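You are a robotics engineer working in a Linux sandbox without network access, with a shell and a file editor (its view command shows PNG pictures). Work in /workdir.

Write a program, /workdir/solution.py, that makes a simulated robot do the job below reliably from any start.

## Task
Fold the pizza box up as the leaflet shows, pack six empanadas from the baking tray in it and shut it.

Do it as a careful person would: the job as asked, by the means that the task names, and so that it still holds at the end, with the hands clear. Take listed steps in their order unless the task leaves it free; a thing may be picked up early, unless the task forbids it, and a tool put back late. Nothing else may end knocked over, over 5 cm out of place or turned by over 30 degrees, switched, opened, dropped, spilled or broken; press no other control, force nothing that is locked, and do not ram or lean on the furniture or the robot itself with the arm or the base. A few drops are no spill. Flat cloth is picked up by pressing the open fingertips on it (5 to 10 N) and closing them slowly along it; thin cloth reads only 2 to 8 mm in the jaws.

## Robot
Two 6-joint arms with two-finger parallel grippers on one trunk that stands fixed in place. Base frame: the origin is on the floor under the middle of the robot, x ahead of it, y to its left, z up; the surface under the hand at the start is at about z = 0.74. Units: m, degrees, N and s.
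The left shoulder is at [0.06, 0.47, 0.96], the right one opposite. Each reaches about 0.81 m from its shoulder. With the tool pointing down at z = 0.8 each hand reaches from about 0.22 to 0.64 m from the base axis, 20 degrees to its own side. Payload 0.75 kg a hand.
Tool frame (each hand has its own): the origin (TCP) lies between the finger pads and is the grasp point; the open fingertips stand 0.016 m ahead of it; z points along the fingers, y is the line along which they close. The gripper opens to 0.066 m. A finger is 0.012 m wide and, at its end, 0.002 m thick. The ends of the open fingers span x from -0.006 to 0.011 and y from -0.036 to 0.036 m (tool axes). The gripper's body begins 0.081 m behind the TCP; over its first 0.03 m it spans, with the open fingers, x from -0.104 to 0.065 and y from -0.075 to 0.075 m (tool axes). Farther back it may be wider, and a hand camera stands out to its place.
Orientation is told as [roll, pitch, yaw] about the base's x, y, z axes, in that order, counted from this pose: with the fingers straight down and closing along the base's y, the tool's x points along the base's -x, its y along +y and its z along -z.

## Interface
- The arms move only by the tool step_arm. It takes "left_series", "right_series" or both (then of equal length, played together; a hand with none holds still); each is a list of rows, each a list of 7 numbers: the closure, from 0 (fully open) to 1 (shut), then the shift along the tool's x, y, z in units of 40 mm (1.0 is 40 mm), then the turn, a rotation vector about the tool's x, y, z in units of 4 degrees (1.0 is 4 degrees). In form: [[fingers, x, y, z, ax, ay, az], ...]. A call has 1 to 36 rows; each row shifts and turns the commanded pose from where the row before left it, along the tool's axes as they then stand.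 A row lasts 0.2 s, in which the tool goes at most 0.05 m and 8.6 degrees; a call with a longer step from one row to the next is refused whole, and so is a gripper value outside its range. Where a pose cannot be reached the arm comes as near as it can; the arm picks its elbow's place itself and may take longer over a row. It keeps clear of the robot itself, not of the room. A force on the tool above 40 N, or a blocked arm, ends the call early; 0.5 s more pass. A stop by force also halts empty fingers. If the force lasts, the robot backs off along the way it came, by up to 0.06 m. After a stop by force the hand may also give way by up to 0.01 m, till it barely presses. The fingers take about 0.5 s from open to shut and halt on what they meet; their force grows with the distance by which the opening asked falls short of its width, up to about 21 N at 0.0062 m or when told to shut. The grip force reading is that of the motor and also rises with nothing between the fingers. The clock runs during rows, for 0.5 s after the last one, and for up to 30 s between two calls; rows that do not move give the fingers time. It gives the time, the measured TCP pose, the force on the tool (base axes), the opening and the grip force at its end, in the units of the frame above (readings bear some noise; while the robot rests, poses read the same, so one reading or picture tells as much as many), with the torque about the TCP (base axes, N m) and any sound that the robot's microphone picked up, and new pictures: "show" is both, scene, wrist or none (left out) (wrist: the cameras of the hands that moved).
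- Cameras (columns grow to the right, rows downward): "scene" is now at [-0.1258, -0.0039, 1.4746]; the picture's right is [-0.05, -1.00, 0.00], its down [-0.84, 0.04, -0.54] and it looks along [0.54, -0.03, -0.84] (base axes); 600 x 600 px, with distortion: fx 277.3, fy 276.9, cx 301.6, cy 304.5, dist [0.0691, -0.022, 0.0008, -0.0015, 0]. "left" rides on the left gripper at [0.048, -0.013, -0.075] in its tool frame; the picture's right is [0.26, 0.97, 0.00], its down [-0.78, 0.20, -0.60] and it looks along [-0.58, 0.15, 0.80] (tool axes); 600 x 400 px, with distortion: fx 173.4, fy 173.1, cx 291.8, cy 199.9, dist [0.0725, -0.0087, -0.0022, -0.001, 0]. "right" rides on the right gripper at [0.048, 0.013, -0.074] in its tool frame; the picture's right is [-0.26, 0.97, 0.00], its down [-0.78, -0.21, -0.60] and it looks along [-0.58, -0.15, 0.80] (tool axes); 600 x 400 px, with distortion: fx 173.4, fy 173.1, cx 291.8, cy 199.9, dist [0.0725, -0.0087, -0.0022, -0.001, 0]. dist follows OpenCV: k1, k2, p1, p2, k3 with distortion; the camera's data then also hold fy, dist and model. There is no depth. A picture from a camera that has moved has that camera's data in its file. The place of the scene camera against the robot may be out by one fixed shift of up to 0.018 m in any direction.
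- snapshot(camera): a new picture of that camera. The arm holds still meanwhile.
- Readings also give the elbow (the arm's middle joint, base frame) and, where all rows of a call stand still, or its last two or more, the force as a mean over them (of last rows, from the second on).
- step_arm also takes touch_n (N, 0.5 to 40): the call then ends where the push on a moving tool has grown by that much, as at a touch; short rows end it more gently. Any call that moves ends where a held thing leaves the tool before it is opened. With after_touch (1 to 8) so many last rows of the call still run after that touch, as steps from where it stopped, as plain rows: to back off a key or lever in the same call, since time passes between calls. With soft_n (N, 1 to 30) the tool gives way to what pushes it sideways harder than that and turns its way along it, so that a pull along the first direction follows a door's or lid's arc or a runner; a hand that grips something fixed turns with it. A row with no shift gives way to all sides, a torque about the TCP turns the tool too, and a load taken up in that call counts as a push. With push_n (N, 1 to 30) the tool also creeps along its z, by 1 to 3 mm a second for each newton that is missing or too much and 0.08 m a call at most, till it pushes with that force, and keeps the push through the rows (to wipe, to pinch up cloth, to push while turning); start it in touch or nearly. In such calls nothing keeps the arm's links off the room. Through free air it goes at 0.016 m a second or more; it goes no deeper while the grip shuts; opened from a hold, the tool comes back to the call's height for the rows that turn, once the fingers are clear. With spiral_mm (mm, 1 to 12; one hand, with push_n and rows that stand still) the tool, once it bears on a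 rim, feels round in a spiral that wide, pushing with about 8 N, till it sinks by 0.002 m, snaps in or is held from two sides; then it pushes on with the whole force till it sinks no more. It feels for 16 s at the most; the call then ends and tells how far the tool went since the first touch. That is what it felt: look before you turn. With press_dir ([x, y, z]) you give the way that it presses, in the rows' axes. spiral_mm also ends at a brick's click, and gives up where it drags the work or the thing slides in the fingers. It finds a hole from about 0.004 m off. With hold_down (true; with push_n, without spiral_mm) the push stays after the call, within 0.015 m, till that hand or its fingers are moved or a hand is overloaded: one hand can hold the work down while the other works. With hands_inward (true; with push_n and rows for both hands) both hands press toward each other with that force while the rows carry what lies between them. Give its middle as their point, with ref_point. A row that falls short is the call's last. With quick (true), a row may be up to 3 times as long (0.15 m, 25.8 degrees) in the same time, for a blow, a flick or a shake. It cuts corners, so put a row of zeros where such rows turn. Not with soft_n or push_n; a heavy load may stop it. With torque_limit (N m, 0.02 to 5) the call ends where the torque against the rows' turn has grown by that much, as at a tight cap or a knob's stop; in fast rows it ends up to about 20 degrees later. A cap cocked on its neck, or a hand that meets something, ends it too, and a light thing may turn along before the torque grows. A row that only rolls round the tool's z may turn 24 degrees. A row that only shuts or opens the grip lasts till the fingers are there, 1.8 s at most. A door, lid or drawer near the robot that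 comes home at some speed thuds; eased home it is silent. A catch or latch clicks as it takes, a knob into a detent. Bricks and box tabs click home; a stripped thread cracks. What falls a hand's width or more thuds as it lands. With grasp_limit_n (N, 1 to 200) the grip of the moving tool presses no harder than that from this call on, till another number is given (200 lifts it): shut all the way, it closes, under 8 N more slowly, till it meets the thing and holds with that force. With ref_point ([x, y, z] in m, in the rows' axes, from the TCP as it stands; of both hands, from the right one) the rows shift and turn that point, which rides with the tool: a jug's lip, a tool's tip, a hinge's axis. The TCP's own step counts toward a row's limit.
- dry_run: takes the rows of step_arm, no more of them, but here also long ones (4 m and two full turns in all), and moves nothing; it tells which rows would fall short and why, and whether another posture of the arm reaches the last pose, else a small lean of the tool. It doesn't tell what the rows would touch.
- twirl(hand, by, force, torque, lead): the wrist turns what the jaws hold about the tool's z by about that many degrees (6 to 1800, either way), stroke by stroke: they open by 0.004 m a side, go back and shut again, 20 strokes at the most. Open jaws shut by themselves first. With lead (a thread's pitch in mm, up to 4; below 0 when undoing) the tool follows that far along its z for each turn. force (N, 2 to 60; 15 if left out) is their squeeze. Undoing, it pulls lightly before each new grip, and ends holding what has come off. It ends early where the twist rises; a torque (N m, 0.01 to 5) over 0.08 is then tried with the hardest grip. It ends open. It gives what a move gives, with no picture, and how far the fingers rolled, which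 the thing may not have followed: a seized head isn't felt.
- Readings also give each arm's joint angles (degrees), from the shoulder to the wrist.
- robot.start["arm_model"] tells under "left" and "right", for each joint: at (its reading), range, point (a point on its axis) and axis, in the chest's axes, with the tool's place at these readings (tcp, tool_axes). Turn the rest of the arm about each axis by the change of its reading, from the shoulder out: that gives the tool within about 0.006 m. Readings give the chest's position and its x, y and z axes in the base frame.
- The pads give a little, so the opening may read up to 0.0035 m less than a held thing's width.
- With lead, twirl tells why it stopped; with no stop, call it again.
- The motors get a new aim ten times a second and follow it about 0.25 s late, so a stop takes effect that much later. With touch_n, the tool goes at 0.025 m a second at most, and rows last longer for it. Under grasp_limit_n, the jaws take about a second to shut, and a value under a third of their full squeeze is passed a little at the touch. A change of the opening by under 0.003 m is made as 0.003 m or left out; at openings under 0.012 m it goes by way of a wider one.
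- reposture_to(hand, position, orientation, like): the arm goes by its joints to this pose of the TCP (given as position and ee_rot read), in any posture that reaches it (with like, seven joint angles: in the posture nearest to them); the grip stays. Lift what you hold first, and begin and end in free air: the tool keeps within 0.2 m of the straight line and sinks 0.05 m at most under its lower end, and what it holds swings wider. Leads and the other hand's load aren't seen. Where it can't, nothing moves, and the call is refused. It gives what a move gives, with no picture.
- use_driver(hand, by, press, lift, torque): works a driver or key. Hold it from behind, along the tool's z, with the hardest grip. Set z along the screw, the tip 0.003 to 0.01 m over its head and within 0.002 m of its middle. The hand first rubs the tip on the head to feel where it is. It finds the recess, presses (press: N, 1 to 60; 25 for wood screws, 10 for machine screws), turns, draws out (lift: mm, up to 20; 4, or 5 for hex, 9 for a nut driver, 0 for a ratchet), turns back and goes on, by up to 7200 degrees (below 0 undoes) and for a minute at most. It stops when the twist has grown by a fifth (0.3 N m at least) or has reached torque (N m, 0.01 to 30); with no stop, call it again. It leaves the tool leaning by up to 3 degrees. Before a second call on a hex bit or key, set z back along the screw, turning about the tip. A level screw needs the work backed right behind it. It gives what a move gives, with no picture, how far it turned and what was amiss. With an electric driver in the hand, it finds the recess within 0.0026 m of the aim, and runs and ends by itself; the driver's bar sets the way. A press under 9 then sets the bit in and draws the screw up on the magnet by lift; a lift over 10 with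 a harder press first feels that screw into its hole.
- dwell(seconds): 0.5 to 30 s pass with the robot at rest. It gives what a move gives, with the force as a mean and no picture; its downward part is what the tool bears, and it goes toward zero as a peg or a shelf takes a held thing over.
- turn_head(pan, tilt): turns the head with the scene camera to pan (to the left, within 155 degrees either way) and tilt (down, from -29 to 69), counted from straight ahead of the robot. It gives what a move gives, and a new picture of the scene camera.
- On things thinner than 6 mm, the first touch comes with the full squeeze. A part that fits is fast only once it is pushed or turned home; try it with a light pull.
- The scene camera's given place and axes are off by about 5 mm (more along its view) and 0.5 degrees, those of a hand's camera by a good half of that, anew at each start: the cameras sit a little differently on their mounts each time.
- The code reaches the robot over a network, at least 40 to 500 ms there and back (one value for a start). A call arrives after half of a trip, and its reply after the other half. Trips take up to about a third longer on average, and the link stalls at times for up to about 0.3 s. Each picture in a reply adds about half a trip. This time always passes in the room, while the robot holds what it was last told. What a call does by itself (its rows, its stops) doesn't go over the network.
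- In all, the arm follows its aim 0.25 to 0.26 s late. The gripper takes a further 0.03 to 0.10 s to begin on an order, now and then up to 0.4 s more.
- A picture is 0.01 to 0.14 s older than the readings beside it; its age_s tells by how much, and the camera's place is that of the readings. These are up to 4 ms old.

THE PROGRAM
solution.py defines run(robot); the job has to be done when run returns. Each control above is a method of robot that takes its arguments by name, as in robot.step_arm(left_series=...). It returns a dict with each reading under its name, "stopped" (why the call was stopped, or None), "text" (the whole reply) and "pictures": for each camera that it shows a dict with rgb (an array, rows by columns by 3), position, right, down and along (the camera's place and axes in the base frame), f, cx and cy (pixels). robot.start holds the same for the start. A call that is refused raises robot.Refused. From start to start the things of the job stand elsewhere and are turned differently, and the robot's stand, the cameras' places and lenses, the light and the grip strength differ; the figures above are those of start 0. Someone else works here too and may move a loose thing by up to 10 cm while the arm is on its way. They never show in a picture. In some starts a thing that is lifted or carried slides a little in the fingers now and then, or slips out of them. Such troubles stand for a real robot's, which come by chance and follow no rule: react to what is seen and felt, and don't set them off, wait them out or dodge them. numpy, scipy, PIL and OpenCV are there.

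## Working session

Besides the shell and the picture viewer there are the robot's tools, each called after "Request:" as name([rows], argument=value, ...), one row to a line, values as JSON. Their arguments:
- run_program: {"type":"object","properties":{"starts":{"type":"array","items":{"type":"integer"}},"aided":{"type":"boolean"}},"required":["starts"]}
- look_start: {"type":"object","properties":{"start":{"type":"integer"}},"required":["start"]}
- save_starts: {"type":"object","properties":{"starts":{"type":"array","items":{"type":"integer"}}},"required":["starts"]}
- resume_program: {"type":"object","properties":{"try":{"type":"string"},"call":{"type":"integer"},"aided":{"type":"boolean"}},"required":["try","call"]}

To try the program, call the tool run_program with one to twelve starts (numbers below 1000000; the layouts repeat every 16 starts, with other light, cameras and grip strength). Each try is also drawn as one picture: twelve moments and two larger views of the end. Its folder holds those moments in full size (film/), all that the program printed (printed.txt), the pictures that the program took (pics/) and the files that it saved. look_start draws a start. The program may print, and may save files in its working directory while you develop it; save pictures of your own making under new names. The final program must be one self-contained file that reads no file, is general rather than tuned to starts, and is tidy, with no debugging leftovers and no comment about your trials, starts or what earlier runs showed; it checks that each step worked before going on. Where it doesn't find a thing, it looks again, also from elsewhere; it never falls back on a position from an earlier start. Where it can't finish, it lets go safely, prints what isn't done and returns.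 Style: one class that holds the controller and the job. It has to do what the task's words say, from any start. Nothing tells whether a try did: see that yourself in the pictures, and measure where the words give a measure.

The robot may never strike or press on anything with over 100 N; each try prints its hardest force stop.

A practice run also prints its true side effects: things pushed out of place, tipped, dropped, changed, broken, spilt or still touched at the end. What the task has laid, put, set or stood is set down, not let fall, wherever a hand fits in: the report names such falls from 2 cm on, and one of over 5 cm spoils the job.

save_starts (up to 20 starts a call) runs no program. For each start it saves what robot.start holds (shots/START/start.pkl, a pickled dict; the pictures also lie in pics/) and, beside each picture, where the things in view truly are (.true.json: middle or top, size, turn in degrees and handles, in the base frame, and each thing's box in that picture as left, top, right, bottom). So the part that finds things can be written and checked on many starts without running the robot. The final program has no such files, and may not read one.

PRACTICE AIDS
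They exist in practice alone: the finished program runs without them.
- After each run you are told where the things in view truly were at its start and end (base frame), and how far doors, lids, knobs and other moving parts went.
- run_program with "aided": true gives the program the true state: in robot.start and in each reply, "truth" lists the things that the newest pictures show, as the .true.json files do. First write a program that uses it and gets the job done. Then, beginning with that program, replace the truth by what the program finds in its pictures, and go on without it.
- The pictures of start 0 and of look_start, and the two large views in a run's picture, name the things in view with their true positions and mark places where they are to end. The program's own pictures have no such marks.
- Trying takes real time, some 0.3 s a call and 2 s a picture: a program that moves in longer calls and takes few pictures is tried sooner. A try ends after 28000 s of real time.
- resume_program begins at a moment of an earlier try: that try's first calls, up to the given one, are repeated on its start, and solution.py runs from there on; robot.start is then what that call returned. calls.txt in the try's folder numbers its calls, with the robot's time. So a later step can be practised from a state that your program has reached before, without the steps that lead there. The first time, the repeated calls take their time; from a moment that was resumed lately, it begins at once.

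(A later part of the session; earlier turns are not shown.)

Request:
run_program(starts=[52,54,56,59,61,53], aided=true)

```text
start 52: the program ran to its end; ended at 507 s after 376 calls; force stops 1, the hardest at 40 N; side effects: none; picture: runs/084_start52/film.png
truly, at the start (base frame, m): pizza box middle [0.43, -0.1, 0.741], turned -180.0 degrees; empanada middle [0.49, 0.261, 0.757], turned -78.0 degrees; pizza box inside top [0.43, -0.102, 0.743], turned -180.0 degrees; empanada middle [0.391, 0.318, 0.757], turned -68.0 degrees; empanada middle [0.434, 0.424, 0.757], turned -65.0 degrees; empanada middle [0.418, 0.236, 0.757], turned 106.0 degrees; empanada middle [0.462, 0.342, 0.757], turned 113.0 degrees; empanada middle [0.363, 0.399, 0.757], turned -76.0 degrees; pizza box right front ear middle [0.299, 0.037, 0.741], turned to -0.0 degrees (shut 90.0, open 0.0); pizza box right side middle [0.299, -0.1, 0.741], turned to 0.0 degrees (shut 90.0, open 0.0); pizza box front wall middle [0.43, 0.036, 0.741], turned to -0.0 degrees (shut 90.0, open 0.0); pizza box wall top middle [0.43, 0.064, 0.741], turned to 0.0 degrees (shut 90.0, open 0.0); pizza box inner wall middle [0.43, 0.091, 0.741], turned to 0.0 degrees (shut 90.0, open 0.0); baking tray middle [0.426, 0.33, 0.746], turned -161.0 degrees; pizza box right back ear middle [0.299, -0.236, 0.741], turned to 0.0 degrees (shut 90.0, open 0.0); pizza box left front ear middle [0.561, 0.037, 0.741], turned to -0.0 degrees (shut 90.0, open 0.0)
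truly, at the end (base frame, m): pizza box middle [0.365, -0.03, 0.742], turned 179.0 degrees; empanada middle [0.489, 0.266, 0.757], turned -79.0 degrees; pizza box inside top [0.365, -0.032, 0.743], turned 179.0 degrees; empanada middle [0.39, 0.324, 0.757], turned -69.0 degrees; empanada middle [0.436, 0.43, 0.757], turned -66.0 degrees; empanada middle [0.418, 0.242, 0.757], turned 105.0 degrees; empanada middle [0.463, 0.348, 0.757], turned 112.0 degrees; empanada middle [0.363, 0.405, 0.757], turned -77.0 degrees; pizza box lid flap middle [0.356, -0.423, 0.747], turned to 16.4 degrees (shut 90.0, open 0.0); pizza box lid middle [0.359, -0.298, 0.741], turned to 0.1 degrees (shut 90.0, open 0.0); pizza box left lid wing middle [0.479, -0.304, 0.749], turned to 22.3 degrees (shut 90.0, open 0.0); pizza box right lid wing middle [0.239, -0.298, 0.75], turned to 24.3 degrees (shut 90.0, open 0.0); pizza box back wall middle [0.362, -0.167, 0.742], turned to -0.1 degrees (shut 90.0, open 0.0); pizza box left back ear middle [0.491, -0.169, 0.752], turned to 0.2 degrees (shut 90.0, open 0.0); pizza box right back ear middle [0.232, -0.163, 0.75], turned to 0.1 degrees (shut 90.0, open 0.0); baking tray middle [0.427, 0.337, 0.746], turned -162.0 degrees
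truly, parts that move: pizza box right front ear turns from 90 (shut) to 0 (open) degrees: -0 at the start, -0 to 0.1 on the way, -0 at the end; pizza box right side turns from 90 (shut) to 0 (open) degrees: 0 at the start, 0 to 19.1 on the way, 18.9 at the end; pizza box front wall turns from 90 (shut) to 0 (open) degrees: -0 at the start, -0.2 to 0.5 on the way, -0 at the end; pizza box wall top turns from 90 (shut) to 0 (open) degrees: 0 at the start, 0 to 16.8 on the way, 2.6 at the end; pizza box inner wall turns from 90 (shut) to 0 (open) degrees: 0 at the start, -0.1 to 30.9 on the way, 10.2 at the end; pizza box right back ear turns from 90 (shut) to 0 (open) degrees: 0 at the start, 0 to 0.2 on the way, 0.1 at the end; pizza box left front ear turns from 90 (shut) to 0 (open) degrees: -0 at the start, -0 to 0.1 on the way, 0 at the end; pizza box lid flap turns from 90 (shut) to 0 (open) degrees: 0 at the start, 0 to 40.5 on the way, 16.4 at the end

start 54: the program ran to its end; ended at 649 s after 549 calls; force stops 12, the hardest at 40 N; side effects: none; picture: runs/084_start54/film.png
truly, at the start (base frame, m): pizza box middle [0.43, -0.1, 0.741], turned -180.0 degrees; empanada middle [0.372, 0.327, 0.757], turned -13.0 degrees; pizza box inside top [0.43, -0.102, 0.743], turned -180.0 degrees; empanada middle [0.453, 0.299, 0.757], turned 165.0 degrees; empanada middle [0.51, 0.199, 0.757], turned 158.0 degrees; empanada middle [0.535, 0.271, 0.757], turned -26.0 degrees; empanada middle [0.347, 0.255, 0.757], turned -24.0 degrees; empanada middle [0.429, 0.227, 0.757], turned -16.0 degrees; pizza box right side middle [0.299, -0.1, 0.741], turned to 0.0 degrees (shut 90.0, open 0.0); pizza box right front ear middle [0.299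, 0.037, 0.741], turned to -0.0 degrees (shut 90.0, open 0.0); pizza box front wall middle [0.43, 0.036, 0.741], turned to -0.0 degrees (shut 90.0, open 0.0); pizza box wall top middle [0.43, 0.064, 0.741], turned to 0.0 degrees (shut 90.0, open 0.0); baking tray middle [0.441, 0.263, 0.746], turned -109.0 degrees; pizza box right back ear middle [0.299, -0.236, 0.741], turned to 0.0 degrees (shut 90.0, open 0.0); pizza box inner wall middle [0.43, 0.091, 0.741], turned to 0.0 degrees (shut 90.0, open 0.0); pizza box back wall middle [0.43, -0.237, 0.741], turned to -0.0 degrees (shut 90.0, open 0.0)
truly, at the end (base frame, m): pizza box middle [0.369, -0.032, 0.742], turned 178.0 degrees; empanada middle [0.37, 0.335, 0.757], turned -9.0 degrees; pizza box inside top [0.369, -0.033, 0.743], turned 178.0 degrees; empanada middle [0.453, 0.312, 0.757], turned 168.0 degrees; empanada middle [0.515, 0.216, 0.757], turned 161.0 degrees; empanada middle [0.536, 0.288, 0.757], turned -23.0 degrees; empanada middle [0.35, 0.262, 0.757], turned -20.0 degrees; empanada middle [0.433, 0.239, 0.757], turned -13.0 degrees; pizza box lid flap middle [0.352, -0.425, 0.745], turned to 9.1 degrees (shut 90.0, open 0.0); pizza box lid middle [0.358, -0.299, 0.741], turned to 0.1 degrees (shut 90.0, open 0.0); pizza box left lid wing middle [0.479, -0.307, 0.742], turned to 0.4 degrees (shut 90.0, open 0.0); pizza box right lid wing middle [0.236, -0.297, 0.743], turned to 3.0 degrees (shut 90.0, open 0.0); pizza box back wall middle [0.363, -0.168, 0.742], turned to -0.1 degrees (shut 90.0, open 0.0); pizza box left back ear middle [0.493, -0.173, 0.749], turned to 0.5 degrees (shut 90.0, open 0.0); pizza box right back ear middle [0.234, -0.162, 0.75], turned to 0.2 degrees (shut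 90.0, open 0.0); baking tray middle [0.443, 0.276, 0.746], turned -105.0 degrees
truly, parts that move: pizza box right side turns from 90 (shut) to 0 (open) degrees: 0 at the start, 0 to 46.6 on the way, 20.7 at the end; pizza box right front ear turns from 90 (shut) to 0 (open) degrees: -0 at the start, -0 to 0.5 on the way, 0.2 at the end; pizza box front wall turns from 90 (shut) to 0 (open) degrees: -0 at the start, -0.2 to 0.8 on the way, -0.1 at the end; pizza box wall top turns from 90 (shut) to 0 (open) degrees: 0 at the start, 0 to 15.9 on the way, 1.4 at the end; pizza box right back ear turns from 90 (shut) to 0 (open) degrees: 0 at the start, 0 to 0.3 on the way, 0.2 at the end; pizza box inner wall turns from 90 (shut) to 0 (open) degrees: 0 at the start, -0.1 to 27.7 on the way, 7.3 at the end; pizza box back wall turns from 90 (shut) to 0 (open) degrees: -0 at the start, -0.2 to 0.2 on the way, -0.1 at the end; pizza box left side turns from 90 (shut) to 0 (open) degrees: 0 at the start, 0 to 43.3 on the way, 15.9 at the end

start 56: the program ran to its end; ended at 488 s after 425 calls; force stops 9, the hardest at 41 N; side effects: none; picture: runs/084_start56/film.png
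truly, at the start (base frame, m): pizza box middle [0.43, -0.1, 0.741], turned -180.0 degrees; empanada middle [0.516, 0.297, 0.757], turned 172.0 degrees; pizza box inside top [0.43, -0.102, 0.743], turned -180.0 degrees; empanada middle [0.5, 0.223, 0.757], turned -9.0 degrees; empanada middle [0.432, 0.315, 0.757], turned -6.0 degrees; empanada middle [0.6, 0.279, 0.757], turned -19.0 degrees; empanada middle [0.416, 0.241, 0.757], turned -17.0 degrees; empanada middle [0.584, 0.205, 0.757], turned 165.0 degrees; pizza box right side middle [0.299, -0.1, 0.741], turned to 0.0 degrees (shut 90.0, open 0.0); pizza box right front ear middle [0.299, 0.037, 0.741], turned to -0.0 degrees (shut 90.0, open 0.0); pizza box front wall middle [0.43, 0.036, 0.741], turned to -0.0 degrees (shut 90.0, open 0.0); pizza box wall top middle [0.43, 0.064, 0.741], turned to 0.0 degrees (shut 90.0, open 0.0); pizza box inner wall middle [0.43, 0.091, 0.741], turned to 0.0 degrees (shut 90.0, open 0.0); pizza box right back ear middle [0.299, -0.236, 0.741], turned to 0.0 degrees (shut 90.0, open 0.0); pizza box back wall middle [0.43, -0.237, 0.741], turned to -0.0 degrees (shut 90.0, open 0.0); pizza box left side middle [0.561, -0.1, 0.741], turned to 0.0 degrees (shut 90.0, open 0.0)
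truly, at the end (base frame, m): pizza box middle [0.364, -0.014, 0.742], turned 178.0 degrees; empanada middle [0.517, 0.3, 0.757], turned 172.0 degrees; pizza box inside top [0.364, -0.016, 0.744], turned 178.0 degrees; empanada middle [0.5, 0.226, 0.757], turned -9.0 degrees; empanada middle [0.433, 0.318, 0.757], turned -6.0 degrees; empanada middle [0.601, 0.281, 0.757], turned -19.0 degrees; empanada middle [0.416, 0.244, 0.757], turned -17.0 degrees; empanada middle [0.584, 0.207, 0.757], turned 165.0 degrees; pizza box lid flap middle [0.353, -0.404, 0.754], turned to 37.4 degrees (shut 90.0, open 0.0); pizza box lid middle [0.356, -0.281, 0.741], turned to 0.1 degrees (shut 90.0, open 0.0); pizza box left lid wing middle [0.473, -0.288, 0.754], turned to 40.2 degrees (shut 90.0, open 0.0); pizza box right lid wing middle [0.236, -0.281, 0.747], turned to 15.4 degrees (shut 90.0, open 0.0); pizza box back wall middle [0.36, -0.15, 0.742], turned to 0.2 degrees (shut 90.0, open 0.0); pizza box left back ear middle [0.489, -0.153, 0.75], turned to 0.2 degrees (shut 90.0, open 0.0); pizza box right back ear middle [0.231, -0.146, 0.75], turned to 0.0 degrees (shut 90.0, open 0.0); pizza box left side middle [0.493, -0.018, 0.751], turned to 20.7 degrees (shut 90.0, open 0.0)
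truly, parts that move: pizza box right side turns from 90 (shut) to 0 (open) degrees: 0 at the start, 0 to 45.9 on the way, 19.7 at the end; pizza box right front ear turns from 90 (shut) to 0 (open) degrees: -0 at the start, -0 to 0.1 on the way, 0 at the end; pizza box front wall turns from 90 (shut) to 0 (open) degrees: -0 at the start, -0.2 to 0.4 on the way, -0.1 at the end; pizza box wall top turns from 90 (shut) to 0 (open) degrees: 0 at the start, 0 to 19.3 on the way, 4.1 at the end; pizza box inner wall turns from 90 (shut) to 0 (open) degrees: 0 at the start, -0.2 to 28.4 on the way, 8.9 at the end; pizza box right back ear turns from 90 (shut) to 0 (open) degrees: 0 at the start, 0 to 0.1 on the way, 0 at the end; pizza box back wall turns from 90 (shut) to 0 (open) degrees: -0 at the start, -0.4 to 0.5 on the way, 0.2 at the end; pizza box left side turns from 90 (shut) to 0 (open) degrees: 0 at the start, 0 to 49.4 on the way, 20.7 at the end

start 59: the program ran to its end; ended at 474 s after 369 calls; force stops 4, the hardest at 40 N; side effects: none; picture: runs/084_start59/film.png
truly, at the start (base frame, m): pizza box middle [0.43, -0.1, 0.741], turned -180.0 degrees; empanada middle [0.498, 0.297, 0.757], turned 52.0 degrees; pizza box inside top [0.43, -0.102, 0.743], turned -180.0 degrees; empanada middle [0.554, 0.363, 0.757], turned -134.0 degrees; empanada middle [0.384, 0.282, 0.757], turned 55.0 degrees; empanada middle [0.442, 0.232, 0.757], turned 44.0 degrees; empanada middle [0.496, 0.412, 0.757], turned 42.0 degrees; empanada middle [0.44, 0.347, 0.757], turned -127.0 degrees; pizza box right front ear middle [0.299, 0.037, 0.741], turned to -0.0 degrees (shut 90.0, open 0.0); pizza box front wall middle [0.43, 0.036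, 0.741], turned to -0.0 degrees (shut 90.0, open 0.0); pizza box wall top middle [0.43, 0.064, 0.741], turned to 0.0 degrees (shut 90.0, open 0.0); pizza box right side middle [0.299, -0.1, 0.741], turned to 0.0 degrees (shut 90.0, open 0.0); pizza box inner wall middle [0.43, 0.091, 0.741], turned to 0.0 degrees (shut 90.0, open 0.0); baking tray middle [0.469, 0.322, 0.746], turned -41.0 degrees; pizza box left front ear middle [0.561, 0.037, 0.741], turned to -0.0 degrees (shut 90.0, open 0.0); pizza box left side middle [0.561, -0.1, 0.741], turned to 0.0 degrees (shut 90.0, open 0.0)
truly, at the end (base frame, m): pizza box middle [0.359, -0.02, 0.744], turned 180.0 degrees; empanada middle [0.498, 0.298, 0.757], turned 52.0 degrees; pizza box inside top [0.359, -0.022, 0.745], turned 180.0 degrees; empanada middle [0.554, 0.363, 0.757], turned -134.0 degrees; empanada middle [0.384, 0.282, 0.757], turned 55.0 degrees; empanada middle [0.442, 0.233, 0.757], turned 44.0 degrees; empanada middle [0.496, 0.413, 0.757], turned 42.0 degrees; empanada middle [0.44, 0.348, 0.757], turned -127.0 degrees; pizza box lid flap middle [0.358, -0.411, 0.752], turned to 30.5 degrees (shut 90.0, open 0.0); pizza box lid middle [0.358, -0.287, 0.741], turned to 0.2 degrees (shut 90.0, open 0.0); pizza box left lid wing middle [0.477, -0.291, 0.751], turned to 30.7 degrees (shut 90.0, open 0.0); pizza box right lid wing middle [0.239, -0.291, 0.75], turned to 24.8 degrees (shut 90.0, open 0.0); pizza box back wall middle [0.358, -0.156, 0.742], turned to 0.8 degrees (shut 90.0, open 0.0); pizza box left back ear middle [0.488, -0.156, 0.749], turned to 0.4 degrees (shut 90.0, open 0.0); pizza box right back ear middle [0.229, -0.156, 0.749], turned to 0.0 degrees (shut 90.0, open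 0.0); baking tray middle [0.469, 0.323, 0.746], turned -41.0 degrees
truly, parts that move: pizza box right front ear turns from 90 (shut) to 0 (open) degrees: -0 at the start, -0 to -0 on the way, -0 at the end; pizza box front wall turns from 90 (shut) to 0 (open) degrees: -0 at the start, -0.2 to 0.8 on the way, 0 at the end; pizza box wall top turns from 90 (shut) to 0 (open) degrees: 0 at the start, 0 to 20.3 on the way, 6.7 at the end; pizza box right side turns from 90 (shut) to 0 (open) degrees: 0 at the start, 0 to 19.6 on the way, 18.5 at the end; pizza box inner wall turns from 90 (shut) to 0 (open) degrees: 0 at the start, 0 to 26 on the way, 9 at the end; pizza box left front ear turns from 90 (shut) to 0 (open) degrees: -0 at the start, -0 to 0.5 on the way, 0.4 at the end; pizza box left side turns from 90 (shut) to 0 (open) degrees: 0 at the start, 0 to 46.8 on the way, 19.3 at the end; pizza box right back ear turns from 90 (shut) to 0 (open) degrees: 0 at the start, 0 to 0.1 on the way, 0 at the end

start 61: the program ran to its end; ended at 543 s after 423 calls; force stops 7, the hardest at 41 N; side effects: none; picture: runs/084_start61/film.png
truly, at the start (base frame, m): pizza box middle [0.43, -0.1, 0.741], turned -180.0 degrees; empanada middle [0.544, 0.278, 0.757], turned -161.0 degrees; pizza box inside top [0.43, -0.102, 0.743], turned -180.0 degrees; empanada middle [0.376, 0.241, 0.757], turned -174.0 degrees; empanada middle [0.443, 0.334, 0.757], turned -164.0 degrees; empanada middle [0.359, 0.315, 0.757], turned 10.0 degrees; empanada middle [0.46, 0.259, 0.757], turned 17.0 degrees; empanada middle [0.527, 0.352, 0.757], turned -172.0 degrees; pizza box right front ear middle [0.299, 0.037, 0.741], turned to -0.0 degrees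 (shut 90.0, open 0.0); pizza box right side middle [0.299, -0.1, 0.741], turned to 0.0 degrees (shut 90.0, open 0.0); baking tray middle [0.452, 0.296, 0.746], turned 103.0 degrees; pizza box front wall middle [0.43, 0.036, 0.741], turned to -0.0 degrees (shut 90.0, open 0.0); pizza box wall top middle [0.43, 0.064, 0.741], turned to 0.0 degrees (shut 90.0, open 0.0); pizza box inner wall middle [0.43, 0.091, 0.741], turned to 0.0 degrees (shut 90.0, open 0.0); pizza box right back ear middle [0.299, -0.236, 0.741], turned to 0.0 degrees (shut 90.0, open 0.0); pizza box back wall middle [0.43, -0.237, 0.741], turned to -0.0 degrees (shut 90.0, open 0.0)
truly, at the end (base frame, m): pizza box middle [0.366, -0.022, 0.742], turned 179.0 degrees; empanada middle [0.543, 0.281, 0.757], turned -164.0 degrees; pizza box inside top [0.366, -0.023, 0.743], turned 179.0 degrees; empanada middle [0.375, 0.246, 0.757], turned -175.0 degrees; empanada middle [0.444, 0.338, 0.757], turned -166.0 degrees; empanada middle [0.36, 0.32, 0.757], turned 9.0 degrees; empanada middle [0.459, 0.264, 0.757], turned 15.0 degrees; empanada middle [0.529, 0.355, 0.757], turned -174.0 degrees; pizza box lid flap middle [0.359, -0.413, 0.751], turned to 27.7 degrees (shut 90.0, open 0.0); pizza box lid middle [0.361, -0.289, 0.741], turned to 0.0 degrees (shut 90.0, open 0.0); pizza box left lid wing middle [0.481, -0.294, 0.75], turned to 25.2 degrees (shut 90.0, open 0.0); pizza box right lid wing middle [0.241, -0.29, 0.747], turned to 15.7 degrees (shut 90.0, open 0.0); pizza box back wall middle [0.363, -0.158, 0.742], turned to 0.0 degrees (shut 90.0, open 0.0); pizza box left back ear middle [0.493, -0.159, 0.75], turned to 0.1 degrees (shut 90.0, open 0.0); pizza box right back ear middle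 [0.234, -0.155, 0.75], turned to 0.0 degrees (shut 90.0, open 0.0); baking tray middle [0.452, 0.303, 0.746], turned 100.0 degrees
truly, parts that move: pizza box right front ear turns from 90 (shut) to 0 (open) degrees: -0 at the start, -0 to 0.1 on the way, -0 at the end; pizza box right side turns from 90 (shut) to 0 (open) degrees: 0 at the start, 0 to 37.9 on the way, 19.6 at the end; pizza box front wall turns from 90 (shut) to 0 (open) degrees: -0 at the start, -0.2 to 0.5 on the way, -0 at the end; pizza box wall top turns from 90 (shut) to 0 (open) degrees: 0 at the start, 0 to 11.9 on the way, 0.7 at the end; pizza box inner wall turns from 90 (shut) to 0 (open) degrees: 0 at the start, -0.1 to 33.7 on the way, 11.1 at the end; pizza box right back ear turns from 90 (shut) to 0 (open) degrees: 0 at the start, 0 to 0.1 on the way, 0 at the end; pizza box back wall turns from 90 (shut) to 0 (open) degrees: -0 at the start, -0.5 to 0.4 on the way, 0 at the end; pizza box lid flap turns from 90 (shut) to 0 (open) degrees: 0 at the start, 0 to 56.2 on the way, 27.7 at the end

start 53: the program ran to its end; ended at 560 s after 415 calls; force stops 13, the hardest at 40 N; side effects: none; picture: runs/084_start53/film.png
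truly, at the start (base frame, m): pizza box middle [0.43, -0.1, 0.741], turned -180.0 degrees; empanada middle [0.523, 0.365, 0.757], turned -126.0 degrees; pizza box inside top [0.43, -0.102, 0.743], turned -180.0 degrees; empanada middle [0.408, 0.237, 0.757], turned -139.0 degrees; empanada middle [0.466, 0.416, 0.757], turned -137.0 degrees; empanada middle [0.351, 0.287, 0.757], turned 45.0 degrees; empanada middle [0.465, 0.301, 0.757], turned 52.0 degrees; empanada middle [0.409, 0.351, 0.757], turned -129.0 degrees; pizza box right front ear middle [0.299, 0.037, 0.741], turned to -0.0 degrees (shut 90.0, open 0.0); pizza box right side middle [0.299, -0.1, 0.741], turned to 0.0 degrees (shut 90.0, open 0.0); pizza box front wall middle [0.43, 0.036, 0.741], turned to -0.0 degrees (shut 90.0, open 0.0); baking tray middle [0.437, 0.326, 0.746], turned 138.0 degrees; pizza box wall top middle [0.43, 0.064, 0.741], turned to 0.0 degrees (shut 90.0, open 0.0); pizza box inner wall middle [0.43, 0.091, 0.741], turned to 0.0 degrees (shut 90.0, open 0.0); pizza box right back ear middle [0.299, -0.236, 0.741], turned to 0.0 degrees (shut 90.0, open 0.0); pizza box back wall middle [0.43, -0.237, 0.741], turned to -0.0 degrees (shut 90.0, open 0.0)
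truly, at the end (base frame, m): pizza box middle [0.368, -0.036, 0.742], turned 177.0 degrees; empanada middle [0.523, 0.37, 0.757], turned -126.0 degrees; pizza box inside top [0.368, -0.037, 0.743], turned 177.0 degrees; empanada middle [0.408, 0.242, 0.757], turned -139.0 degrees; empanada middle [0.467, 0.421, 0.757], turned -137.0 degrees; empanada middle [0.352, 0.292, 0.757], turned 45.0 degrees; empanada middle [0.466, 0.306, 0.757], turned 52.0 degrees; empanada middle [0.409, 0.357, 0.757], turned -129.0 degrees; pizza box lid flap middle [0.344, -0.426, 0.751], turned to 28.4 degrees (shut 90.0, open 0.0); pizza box lid middle [0.352, -0.302, 0.741], turned to 0.0 degrees (shut 90.0, open 0.0); pizza box left lid wing middle [0.472, -0.313, 0.747], turned to 17.8 degrees (shut 90.0, open 0.0); pizza box right lid wing middle [0.232, -0.298, 0.749], turned to 23.0 degrees (shut 90.0, open 0.0); pizza box back wall middle [0.359, -0.172, 0.742], turned to -0.0 degrees (shut 90.0, open 0.0); pizza box left back ear middle [0.489, -0.179, 0.75], turned to 0.2 degrees (shut 90.0, open 0.0); pizza box right back ear middle [0.229, -0.163, 0.743], turned to 0.1 degrees (shut 90.0, open 0.0); baking tray middle [0.438, 0.333, 0.746], turned 138.0 degrees
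truly, parts that move: pizza box right front ear turns from 90 (shut) to 0 (open) degrees: -0 at the start, -0 to 0.3 on the way, 0.2 at the end; pizza box right side turns from 90 (shut) to 0 (open) degrees: 0 at the start, 0 to 9.1 on the way, 3.4 at the end; pizza box front wall turns from 90 (shut) to 0 (open) degrees: -0 at the start, -0.2 to 0.7 on the way, -0 at the end; pizza box wall top turns from 90 (shut) to 0 (open) degrees: 0 at the start, 0 to 19 on the way, 4.1 at the end; pizza box inner wall turns from 90 (shut) to 0 (open) degrees: 0 at the start, 0 to 27.3 on the way, 8.7 at the end; pizza box right back ear turns from 90 (shut) to 0 (open) degrees: 0 at the start, 0 to 0.3 on the way, 0.1 at the end; pizza box back wall turns from 90 (shut) to 0 (open) degrees: -0 at the start, -0.4 to 0.2 on the way, -0 at the end; pizza box lid flap turns from 90 (shut) to 0 (open) degrees: 0 at the start, 0 to 60.2 on the way, 28.4 at the end
```

```bash
cd /workdir && ls && ls runs | tail -20 && grep -h 'V[012] ' runs/084_*/log.txt | cut -c1-260 | head -80
```

```text
__pycache__
bak_078
bak_082
dev
last.sh
mk.sh
pics
runs
shots
solution.py
src
start0
truthlist.py
080_start53
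080_start54
080_start55
080_start56
080_start57
080_start59
080_start61
081_start0
081_start52
081_start54
082_start52
082_start54
083_start52
083_start54
084_start52
084_start53
084_start54
084_start56
084_start59
084_start61
    V1 s- d13 f28 1:-0/16/37,40 >>['slip'] 38:-9/0/2,7 [19 4,-2]
    V2 s+ d15 f28 1:-3/9/23,30 38:-16/0/19,25 [5 -9,-4]
    V0 s+ d16 f28 2:-0/14/23,29 5:-3/10/24,32 9:-3/13/25,33 13:-3/12/24,34 18:-3/10/26,35 24:-4/8/25,36 31:-4/4/24,33 38:-4/3/23,32 [56 -5,-2]
    V1 top d8 f27 1:-0/23/22,29 38:-5/5/19,27 [17 1,-6]
    >>['FORCE'] V2 w- d18 f34 1:-5/4/37,39 38:-16/0/21,25 [8 4,-0]
    V0 w- d18 f24 2:-0/10/35,39 5:-1/14/34,38 9:-5/7/27,31 13:-5/5/26,30 18:-5/4/28,31 24:-6/6/30,33 31:-6/3/31,34 [53 2,0]
    V1 w+ d23 f28 1:-3/9/21,27 38:-11/0/16,19 [0 -5,0]
    V2 w+ d23 f28 1:-4/7/21,26 38:-9/6/16,18 [22 -9,1]
    V0 flap d23 f23 2:0/11/25,27 5:-0/23/30,32 9:-0/22/32,35 13:-1/20/32,35 18:-1/17/29,32 24:-2/13/31,34 31:-11/0/28,29 [16 -1,10]
    V1 s- d11 f24 1:-2/16/34,38 38:-9/0/20,24 [2 4,-1]
    >>['FORCE'] V2 s- d10 f34 >>['FORCE'] 1:-6/4/2,3 >>['FORCE'] 38:-9/4/2,6 [7 3,-2]
    V0 s- d10 f22 2:-0/20/28,32 5:-8/0/29,31 [3 11,-0]
    V1 s- d10 f22 >>['FORCE'] 1:-2/6/0,4 38:-7/0/17,20 [4 14,-3]
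    >>['FORCE'] V2 s- d10 f34 >>['FORCE'] 1:-7/2/0,3 >>['FORCE'] 38:-9/3/3,7 [7 9,-0]
    V0 s+ d13 f28 2:-2/13/21,29 5:-2/12/24,31 9:-2/19/25,33 13:-3/17/26,35 18:-2/15/26,35 24:-3/13/25,33 31:-3/9/27,34 38:-3/5/26,34 [47 -13,-4]
    V1 top d9 f28 1:-5/6/24,25 38:-6/4/21,28 [19 0,-11]
    V2 w- d18 f25 1:-0/33/35,39 >>['FORCE'] 38:5/1/0,6 [1 3,0]
    >>['FORCE'] V0 w- d19 f34 >>['FORCE'] 2:-5/5/4,4 >>['FORCE'] 5:-5/9/3,4 >>['FORCE'] 9:-7/0/3,5 [0 7,-1]
    >>['FORCE'] V1 w- d19 f28 1:-1/19/31,35 38:-6/5/19,22 [52 11,-0]
    V2 w+ d19 f24 1:-4/10/19,24 38:-14/0/15,18 [18 -6,3]
    V0 flap d23 f18 2:0/16/24,26 5:-4/9/26,29 9:-4/15/26,29 13:-4/13/28,31 18:-4/10/32,35 24:-4/11/27,29 31:-4/4/30,32 38:-5/2/31,33 [60 0,3] >>['slip']
    V0 s- d14 f24 2:-0/20/31,34 >>['FORCE'] 5:-8/0/0,3 [1 6,1]
    V1 s- d11 f26 >>['FORCE'] 1:-3/2/2,5 38:-8/0/23,27 [1 3,1]
    V2 s- d15 f22 1:-1/20/26,29 38:-12/0/22,24 [0 -1,0]
    V0 s- d13 f20 2:-0/19/28,32 >>['FORCE'] 5:-5/7/2,2 9:-9/0/21,23 [2 5,1]
    V1 s- d12 f19 >>['FORCE'] 1:4/0/2,3 38:-9/0/11,16 [2 12,-3]
    V2 s- d15 f22 1:-2/16/32,37 >>['FORCE'] 38:-0/0/-1,9 [0 12,0]
    V0 s- d14 f26 2:-0/19/33,37 >>['FORCE'] 5:-9/3/2,6 [3 6,-0]
    >>['FORCE'] V1 s- d11 f34 1:-8/0/35,37 38:-8/0/28,31 [2 7,1]
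    V2 s- d13 f22 1:-0/22/32,36 38:-12/0/15,18 [7 5,1]
    V0 s- d14 f28 2:-2/14/35,38 5:-2/13/33,38 9:-2/18/27,32 13:-2/16/32,36 18:-3/14/29,34 24:-6/8/29,32 31:-6/5/30,34 >>['FORCE'] 38:4/0/3,9 [21 5,1]
    V1 s+ d13 f28 1:-5/7/23,27 38:-6/5/18,25 [17 -14,0]
    V2 top d9 f28 1:-5/7/22,29 38:-10/6/20,25 [1 1,-14]
    >>['FORCE'] V0 w- d19 f34 >>['FORCE'] 2:-5/4/6,6 >>['FORCE'] 5:-5/8/6,6 >>['FORCE'] 9:-8/0/7,7 [0 3,0]
    V1 w- d19 f18 1:-0/22/27,31 38:-6/0/17,21 [3 8,2]
    V2 w+ d21 f28 1:-3/13/22,27 38:-11/0/14,19 [0 -9,-2]
    V0 flap d22 f21 2:-0/16/27,30 5:-2/16/32,35 9:-2/14/31,34 13:-2/17/31,34 18:-2/15/30,33 24:-10/0/28,30 [9 -2,12]
    V2 s- d13 f28 1:-0/17/36,39 38:-6/6/29,32 [20 3,-3]
    V0 s+ d16 f28 2:0/15/22,31 5:-3/11/23,31 9:-3/10/24,34 13:-3/9/25,34 18:-3/11/24,34 24:-3/9/25,35 31:-4/6/25,33 38:-4/6/24,32 [49 -8,-3]
    V1 top d10 f28 1:-4/8/22,28 38:-5/4/18,26 [19 -0,-11]
    >>['FORCE'] V2 w- d18 f33 1:-5/4/36,38 >>['FORCE'] 38:-0/2/3,6 [1 10,2]
    >>['FORCE'] V0 w- d19 f34 >>['FORCE'] 2:-4/5/4,4 >>['FORCE'] 5:-5/6/2,4 >>['FORCE'] 9:-9/0/7,7 [1 3,-1]
    V1 w- d21 f20 1:-0/25/27,31 38:-11/0/19,24 [14 4,-0]
    >>['FORCE'] V2 w- d18 f34 >>['FORCE'] 1:-5/6/2,2 >>['FORCE'] 38:-4/7/4,5 [21 2,-2]
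    V0 w+ d23 f28 2:0/15/22,28 5:-3/11/23,29 9:-4/9/26,32 13:-9/0/28,32 [0 -4,-1]
    V1 w+ d23 f28 1:-4/7/22,28 38:-12/0/16,19 [17 -6,3]
    V2 w+ d22 f28 1:-6/3/23,28 38:-12/0/22,24 [78 -6,-1]
    V0 w+ d4 f33 2:-6/0/27,32 [71 3,1]
    V1 flap d23 f22 1:-0/25/30,32 38:-11/0/18,20 [15 1,20]
    V2 flap d21 f24 1:-1/15/30,32 38:-14/0/19,21 [72 -7,12]
    V2 s- d12 f24 1:-1/20/32,35 38:-11/0/21,24 [19 2,-0]
    V0 s+ d15 f28 2:-0/20/23,31 5:-5/6/25,33 9:-5/6/23,33 13:-5/5/27,34 18:-5/9/26,35 24:-5/6/25,33 31:-5/3/25,34 38:-5/0/25,34 [47 -12,-3]
    V1 top d9 f22 1:-4/9/18,26 38:-6/6/18,24 [20 0,-8]
    >>['FORCE'] V2 w- d18 f33 >>['FORCE'] 1:-6/4/4,4 >>['FORCE'] 38:-4/8/4,5 [6 7,2]
    V0 w- d16 f24 2:-0/19/35,39 5:-0/32/30,34 9:-2/19/29,33 13:-2/18/32,37 18:-2/16/28,33 24:-10/0/28,32 [7 7,1]
    >>['FORCE'] V1 w- d17 f34 1:-7/0/36,38 38:-7/4/29,33 [55 6,2] >>['slip']
    V2 w+ d23 f28 1:-5/8/22,28 38:-15/0/15,20 [13 -5,-0]
    V0 w+ d21 f28 2:-2/13/20,27 5:-2/12/24,29 9:-3/17/24,30 13:-4/14/25,32 18:-4/9/25,33 24:-5/10/25,32 31:-6/1/22,30 [63 -4,-1]
    V1 flap d21 f25 1:-0/22/29,31 38:-11/0/22,25 [10 -0,10]
    V2 flap d19 f20 1:-2/16/26,28 38:-9/7/21,24 [30 -4,12]
    V2 s- d13 f26 1:0/18/35,38 38:-10/0/19,20 [20 7,-1]
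    V0 s+ d14 f28 2:-1/14/20,29 5:-1/13/24,31 9:-1/26/26,34 13:-1/15/25,34 >>['FORCE'] 18:-7/1/1,3 [3 -10,-2]
    V1 s+ d15 f28 1:-5/6/21,26 38:-6/5/19,24 [49 -15,-2]
    V2 top d10 f28 1:-3/11/22,31 38:-9/8/20,27 [1 -0,-12]
    V0 w- d22 f18 2:-0/16/29,34 5:-1/16/36,41 9:-10/0/19,21 [0 10,1]
    V1 w- d23 f22 1:-1/14/29,32 38:-10/0/18,21 [15 4,1]
    >>['FORCE'] V2 w- d24 f34 1:-7/0/33,33 >>['FORCE'] 38:8/0/2,5 [16 5,1]
    V0 w+ d23 f28 2:-1/12/20,26 5:-1/12/21,27 9:-1/25/24,29 13:-2/16/23,31 18:-10/0/25,30 [5 -6,1]
    V1 w+ d23 f28 1:-3/10/22,27 38:-10/2/17,21 [54 -5,3]
    V2 flap d23 f28 1:-0/26/28,29 38:-9/7/28,29 [28 -5,21]
```

```bash
cd /workdir && wc -l src/* dev/* && cat dev/t2x.py
```

```text
     134 src/a_head.py
     290 src/b_see.py
     162 src/c_core.py
      93 src/d_look.py
     212 src/e_fold.py
     167 src/f_walls.py
      83 src/g_lid.py
      58 src/h_pack.py
     135 src/i_job.py
      18 src/z_run.py
     121 dev/base0.py
     131 dev/base1.py
      28 dev/bundle.py
       3 dev/cal.pkl
     221 dev/core.py
      72 dev/dbg.py
      32 dev/exp1.py
      19 dev/fitk.py
      30 dev/fitsag.py
       7 dev/fitsag2.py
      15 dev/fitsag3.py
      20 dev/fitw.py
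      86 dev/fold.py
      34 dev/geo.py
      50 dev/kin.py
      79 dev/lid.py
      64 dev/mock.py
      20 dev/mont.py
      27 dev/mos2.py
      27 dev/mosaic.py
   28438 dev/pnp.pkl
      67 dev/pnp.py
     197 dev/see.py
      32 dev/st.py
       2 dev/t.py
      29 dev/t1.py
      39 dev/t2.py
      52 dev/t2x.py
      20 dev/t3.py
       9 dev/t4.py
      13 dev/t5.py
      17 dev/t6.py
       8 dev/t7.py
      18 dev/t8.py
      18 dev/t9.py
      73 dev/t_old1.py
      27 dev/t_roll.py
      10 dev/t_shut.py
      69 dev/two.py
   31576 total
class T(Dev):
    def lift(self, h, name, along):
        V=self.variant=(self.variant+1)%3
        K, n, length, side, lean = self.hinge(name, along)
        inner, outer, E, level, force = tip(side, WIDE), tip(-side, WIDE), K + n * (length + 0.004), -2.3, 22
        self.go(h, at(E + Z * 0.01, lean(-7), outer), jaws=WIDE)
        self.settle(h, tries=2)
        self.go(h, at(E - Z * 0.001, lean(-7), outer), load=(Z * 3, outer), step=0.004)
        E = np.r_[E[:2], self.point(h, outer)[2]] - n * 0.007
        self.go(h, at(E, lean(-7), outer), load=(Z * 2, outer), step=0.003)
        P = E - n * WIDE + Z * CARD
        self.go(h, at(P, lean(level - 0.3), inner), load=(Z * 10, inner * [1, 0.3, 1]), turn=1.5)
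        P = self.point(h, inner)
        self.bear(h, P, lean(level), inner, force, rows=2)
        for k in range(4):
            w = self.width(h) - 0.002
            self.bear(h, P, lean(level), tip(side, w), force, n * 6, jaws=w - 0.004, rows=2)
            force = min(38, force + np.clip(32 - np.linalg.norm(self.force(h)), -4, 6))
            if self.width(h) > w - 0.002:
                break
        d, reached = max(self.width(h) - length, 0.004), 0
        self.note('V%d %s d%.0f f%.0f'% (V,SHORT[name],d * 1000,force))
        width = lambda a: d * np.cos(np.radians(a)) + np.sqrt(length ** 2 - (d * np.sin(np.radians(a))) ** 2)
        if V==0:
            for a, squeeze in ((2, 6), (5, 7), (9, 8), (13, 8), (18, 8), (24, 8), (31, 7), (38, 6)):
                w = width(a)
                P -= n * 0.001
                self.bear(h, P, lean(level + a), tip(side, w), force, n * 7, jaws=w - squeeze / 1000, turn=2, rows=2)
                self.trail(h, a, w, P, n, side)
                if self.width(h) < w - squeeze / 1000 + 0.001:
                    break
                reached, force = a, min(38, force + np.clip(35 - np.linalg.norm(self.force(h)), -2, 2))
        else:
            sq=0.008 if V==1 else 0.012
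            self.bear(h, P, lean(level + 1), tip(side, width(1)), force, n * 7, jaws=width(1) - 0.007, rows=2)
            self.trail(h, 1, width(1), P, n, side)
            force += np.clip(33 - np.linalg.norm(self.force(h)), -3, 2)
            self.load[h] = (Z*force+n*7, tip(side,width(1)))
            A=np.r_[3,6,9,13,17,21,26,31,38]
            self.go(h, *[at(P-n*a*0.0002, lean(level+a), tip(side,width(a))) for a in A], jaws=[width(a)-sq for a in A], load=(Z*force+n*7,tip(side,width(38))), turn=8, **({} if V==1 else dict(grasp_limit_n=17)))
            self.trail(h, 38, width(38), P, n, side); reached=38 if self.width(h)>width(38)-sq+0.001 else 15
            if V==2: self.grip(h,self.width(h),grasp_limit_n=200)
        self.probe(h, name)
        self.away(h, side, lean)
        return reached * 1.25
    def bend(s,*a): raise StopIteration
def run(robot):
    s=T(robot,None); s.survey(); s.mark('0'); s.variant=int(abs(robot.start['right_position'][0])*1e4)%3
    for a in ((('side', -1), 0, 11, (0.412, -0.175)),(('side', 1), 0, 11, (0.4, -0.175)),('top', -0.02, 11, (0.37, -0.18)),(('wing', -1), -0.27, 11, (0.395, -0.05)),(('wing', 1), -0.25, 11, (0.385, -0.04)),('flap', 0, 11, (0.365, -0.04))):
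        try: s.crease(*a)
        except (GiveUp,StopIteration) as e: s.log('GIVEUP',e)
    s.log(*s.buf)
```

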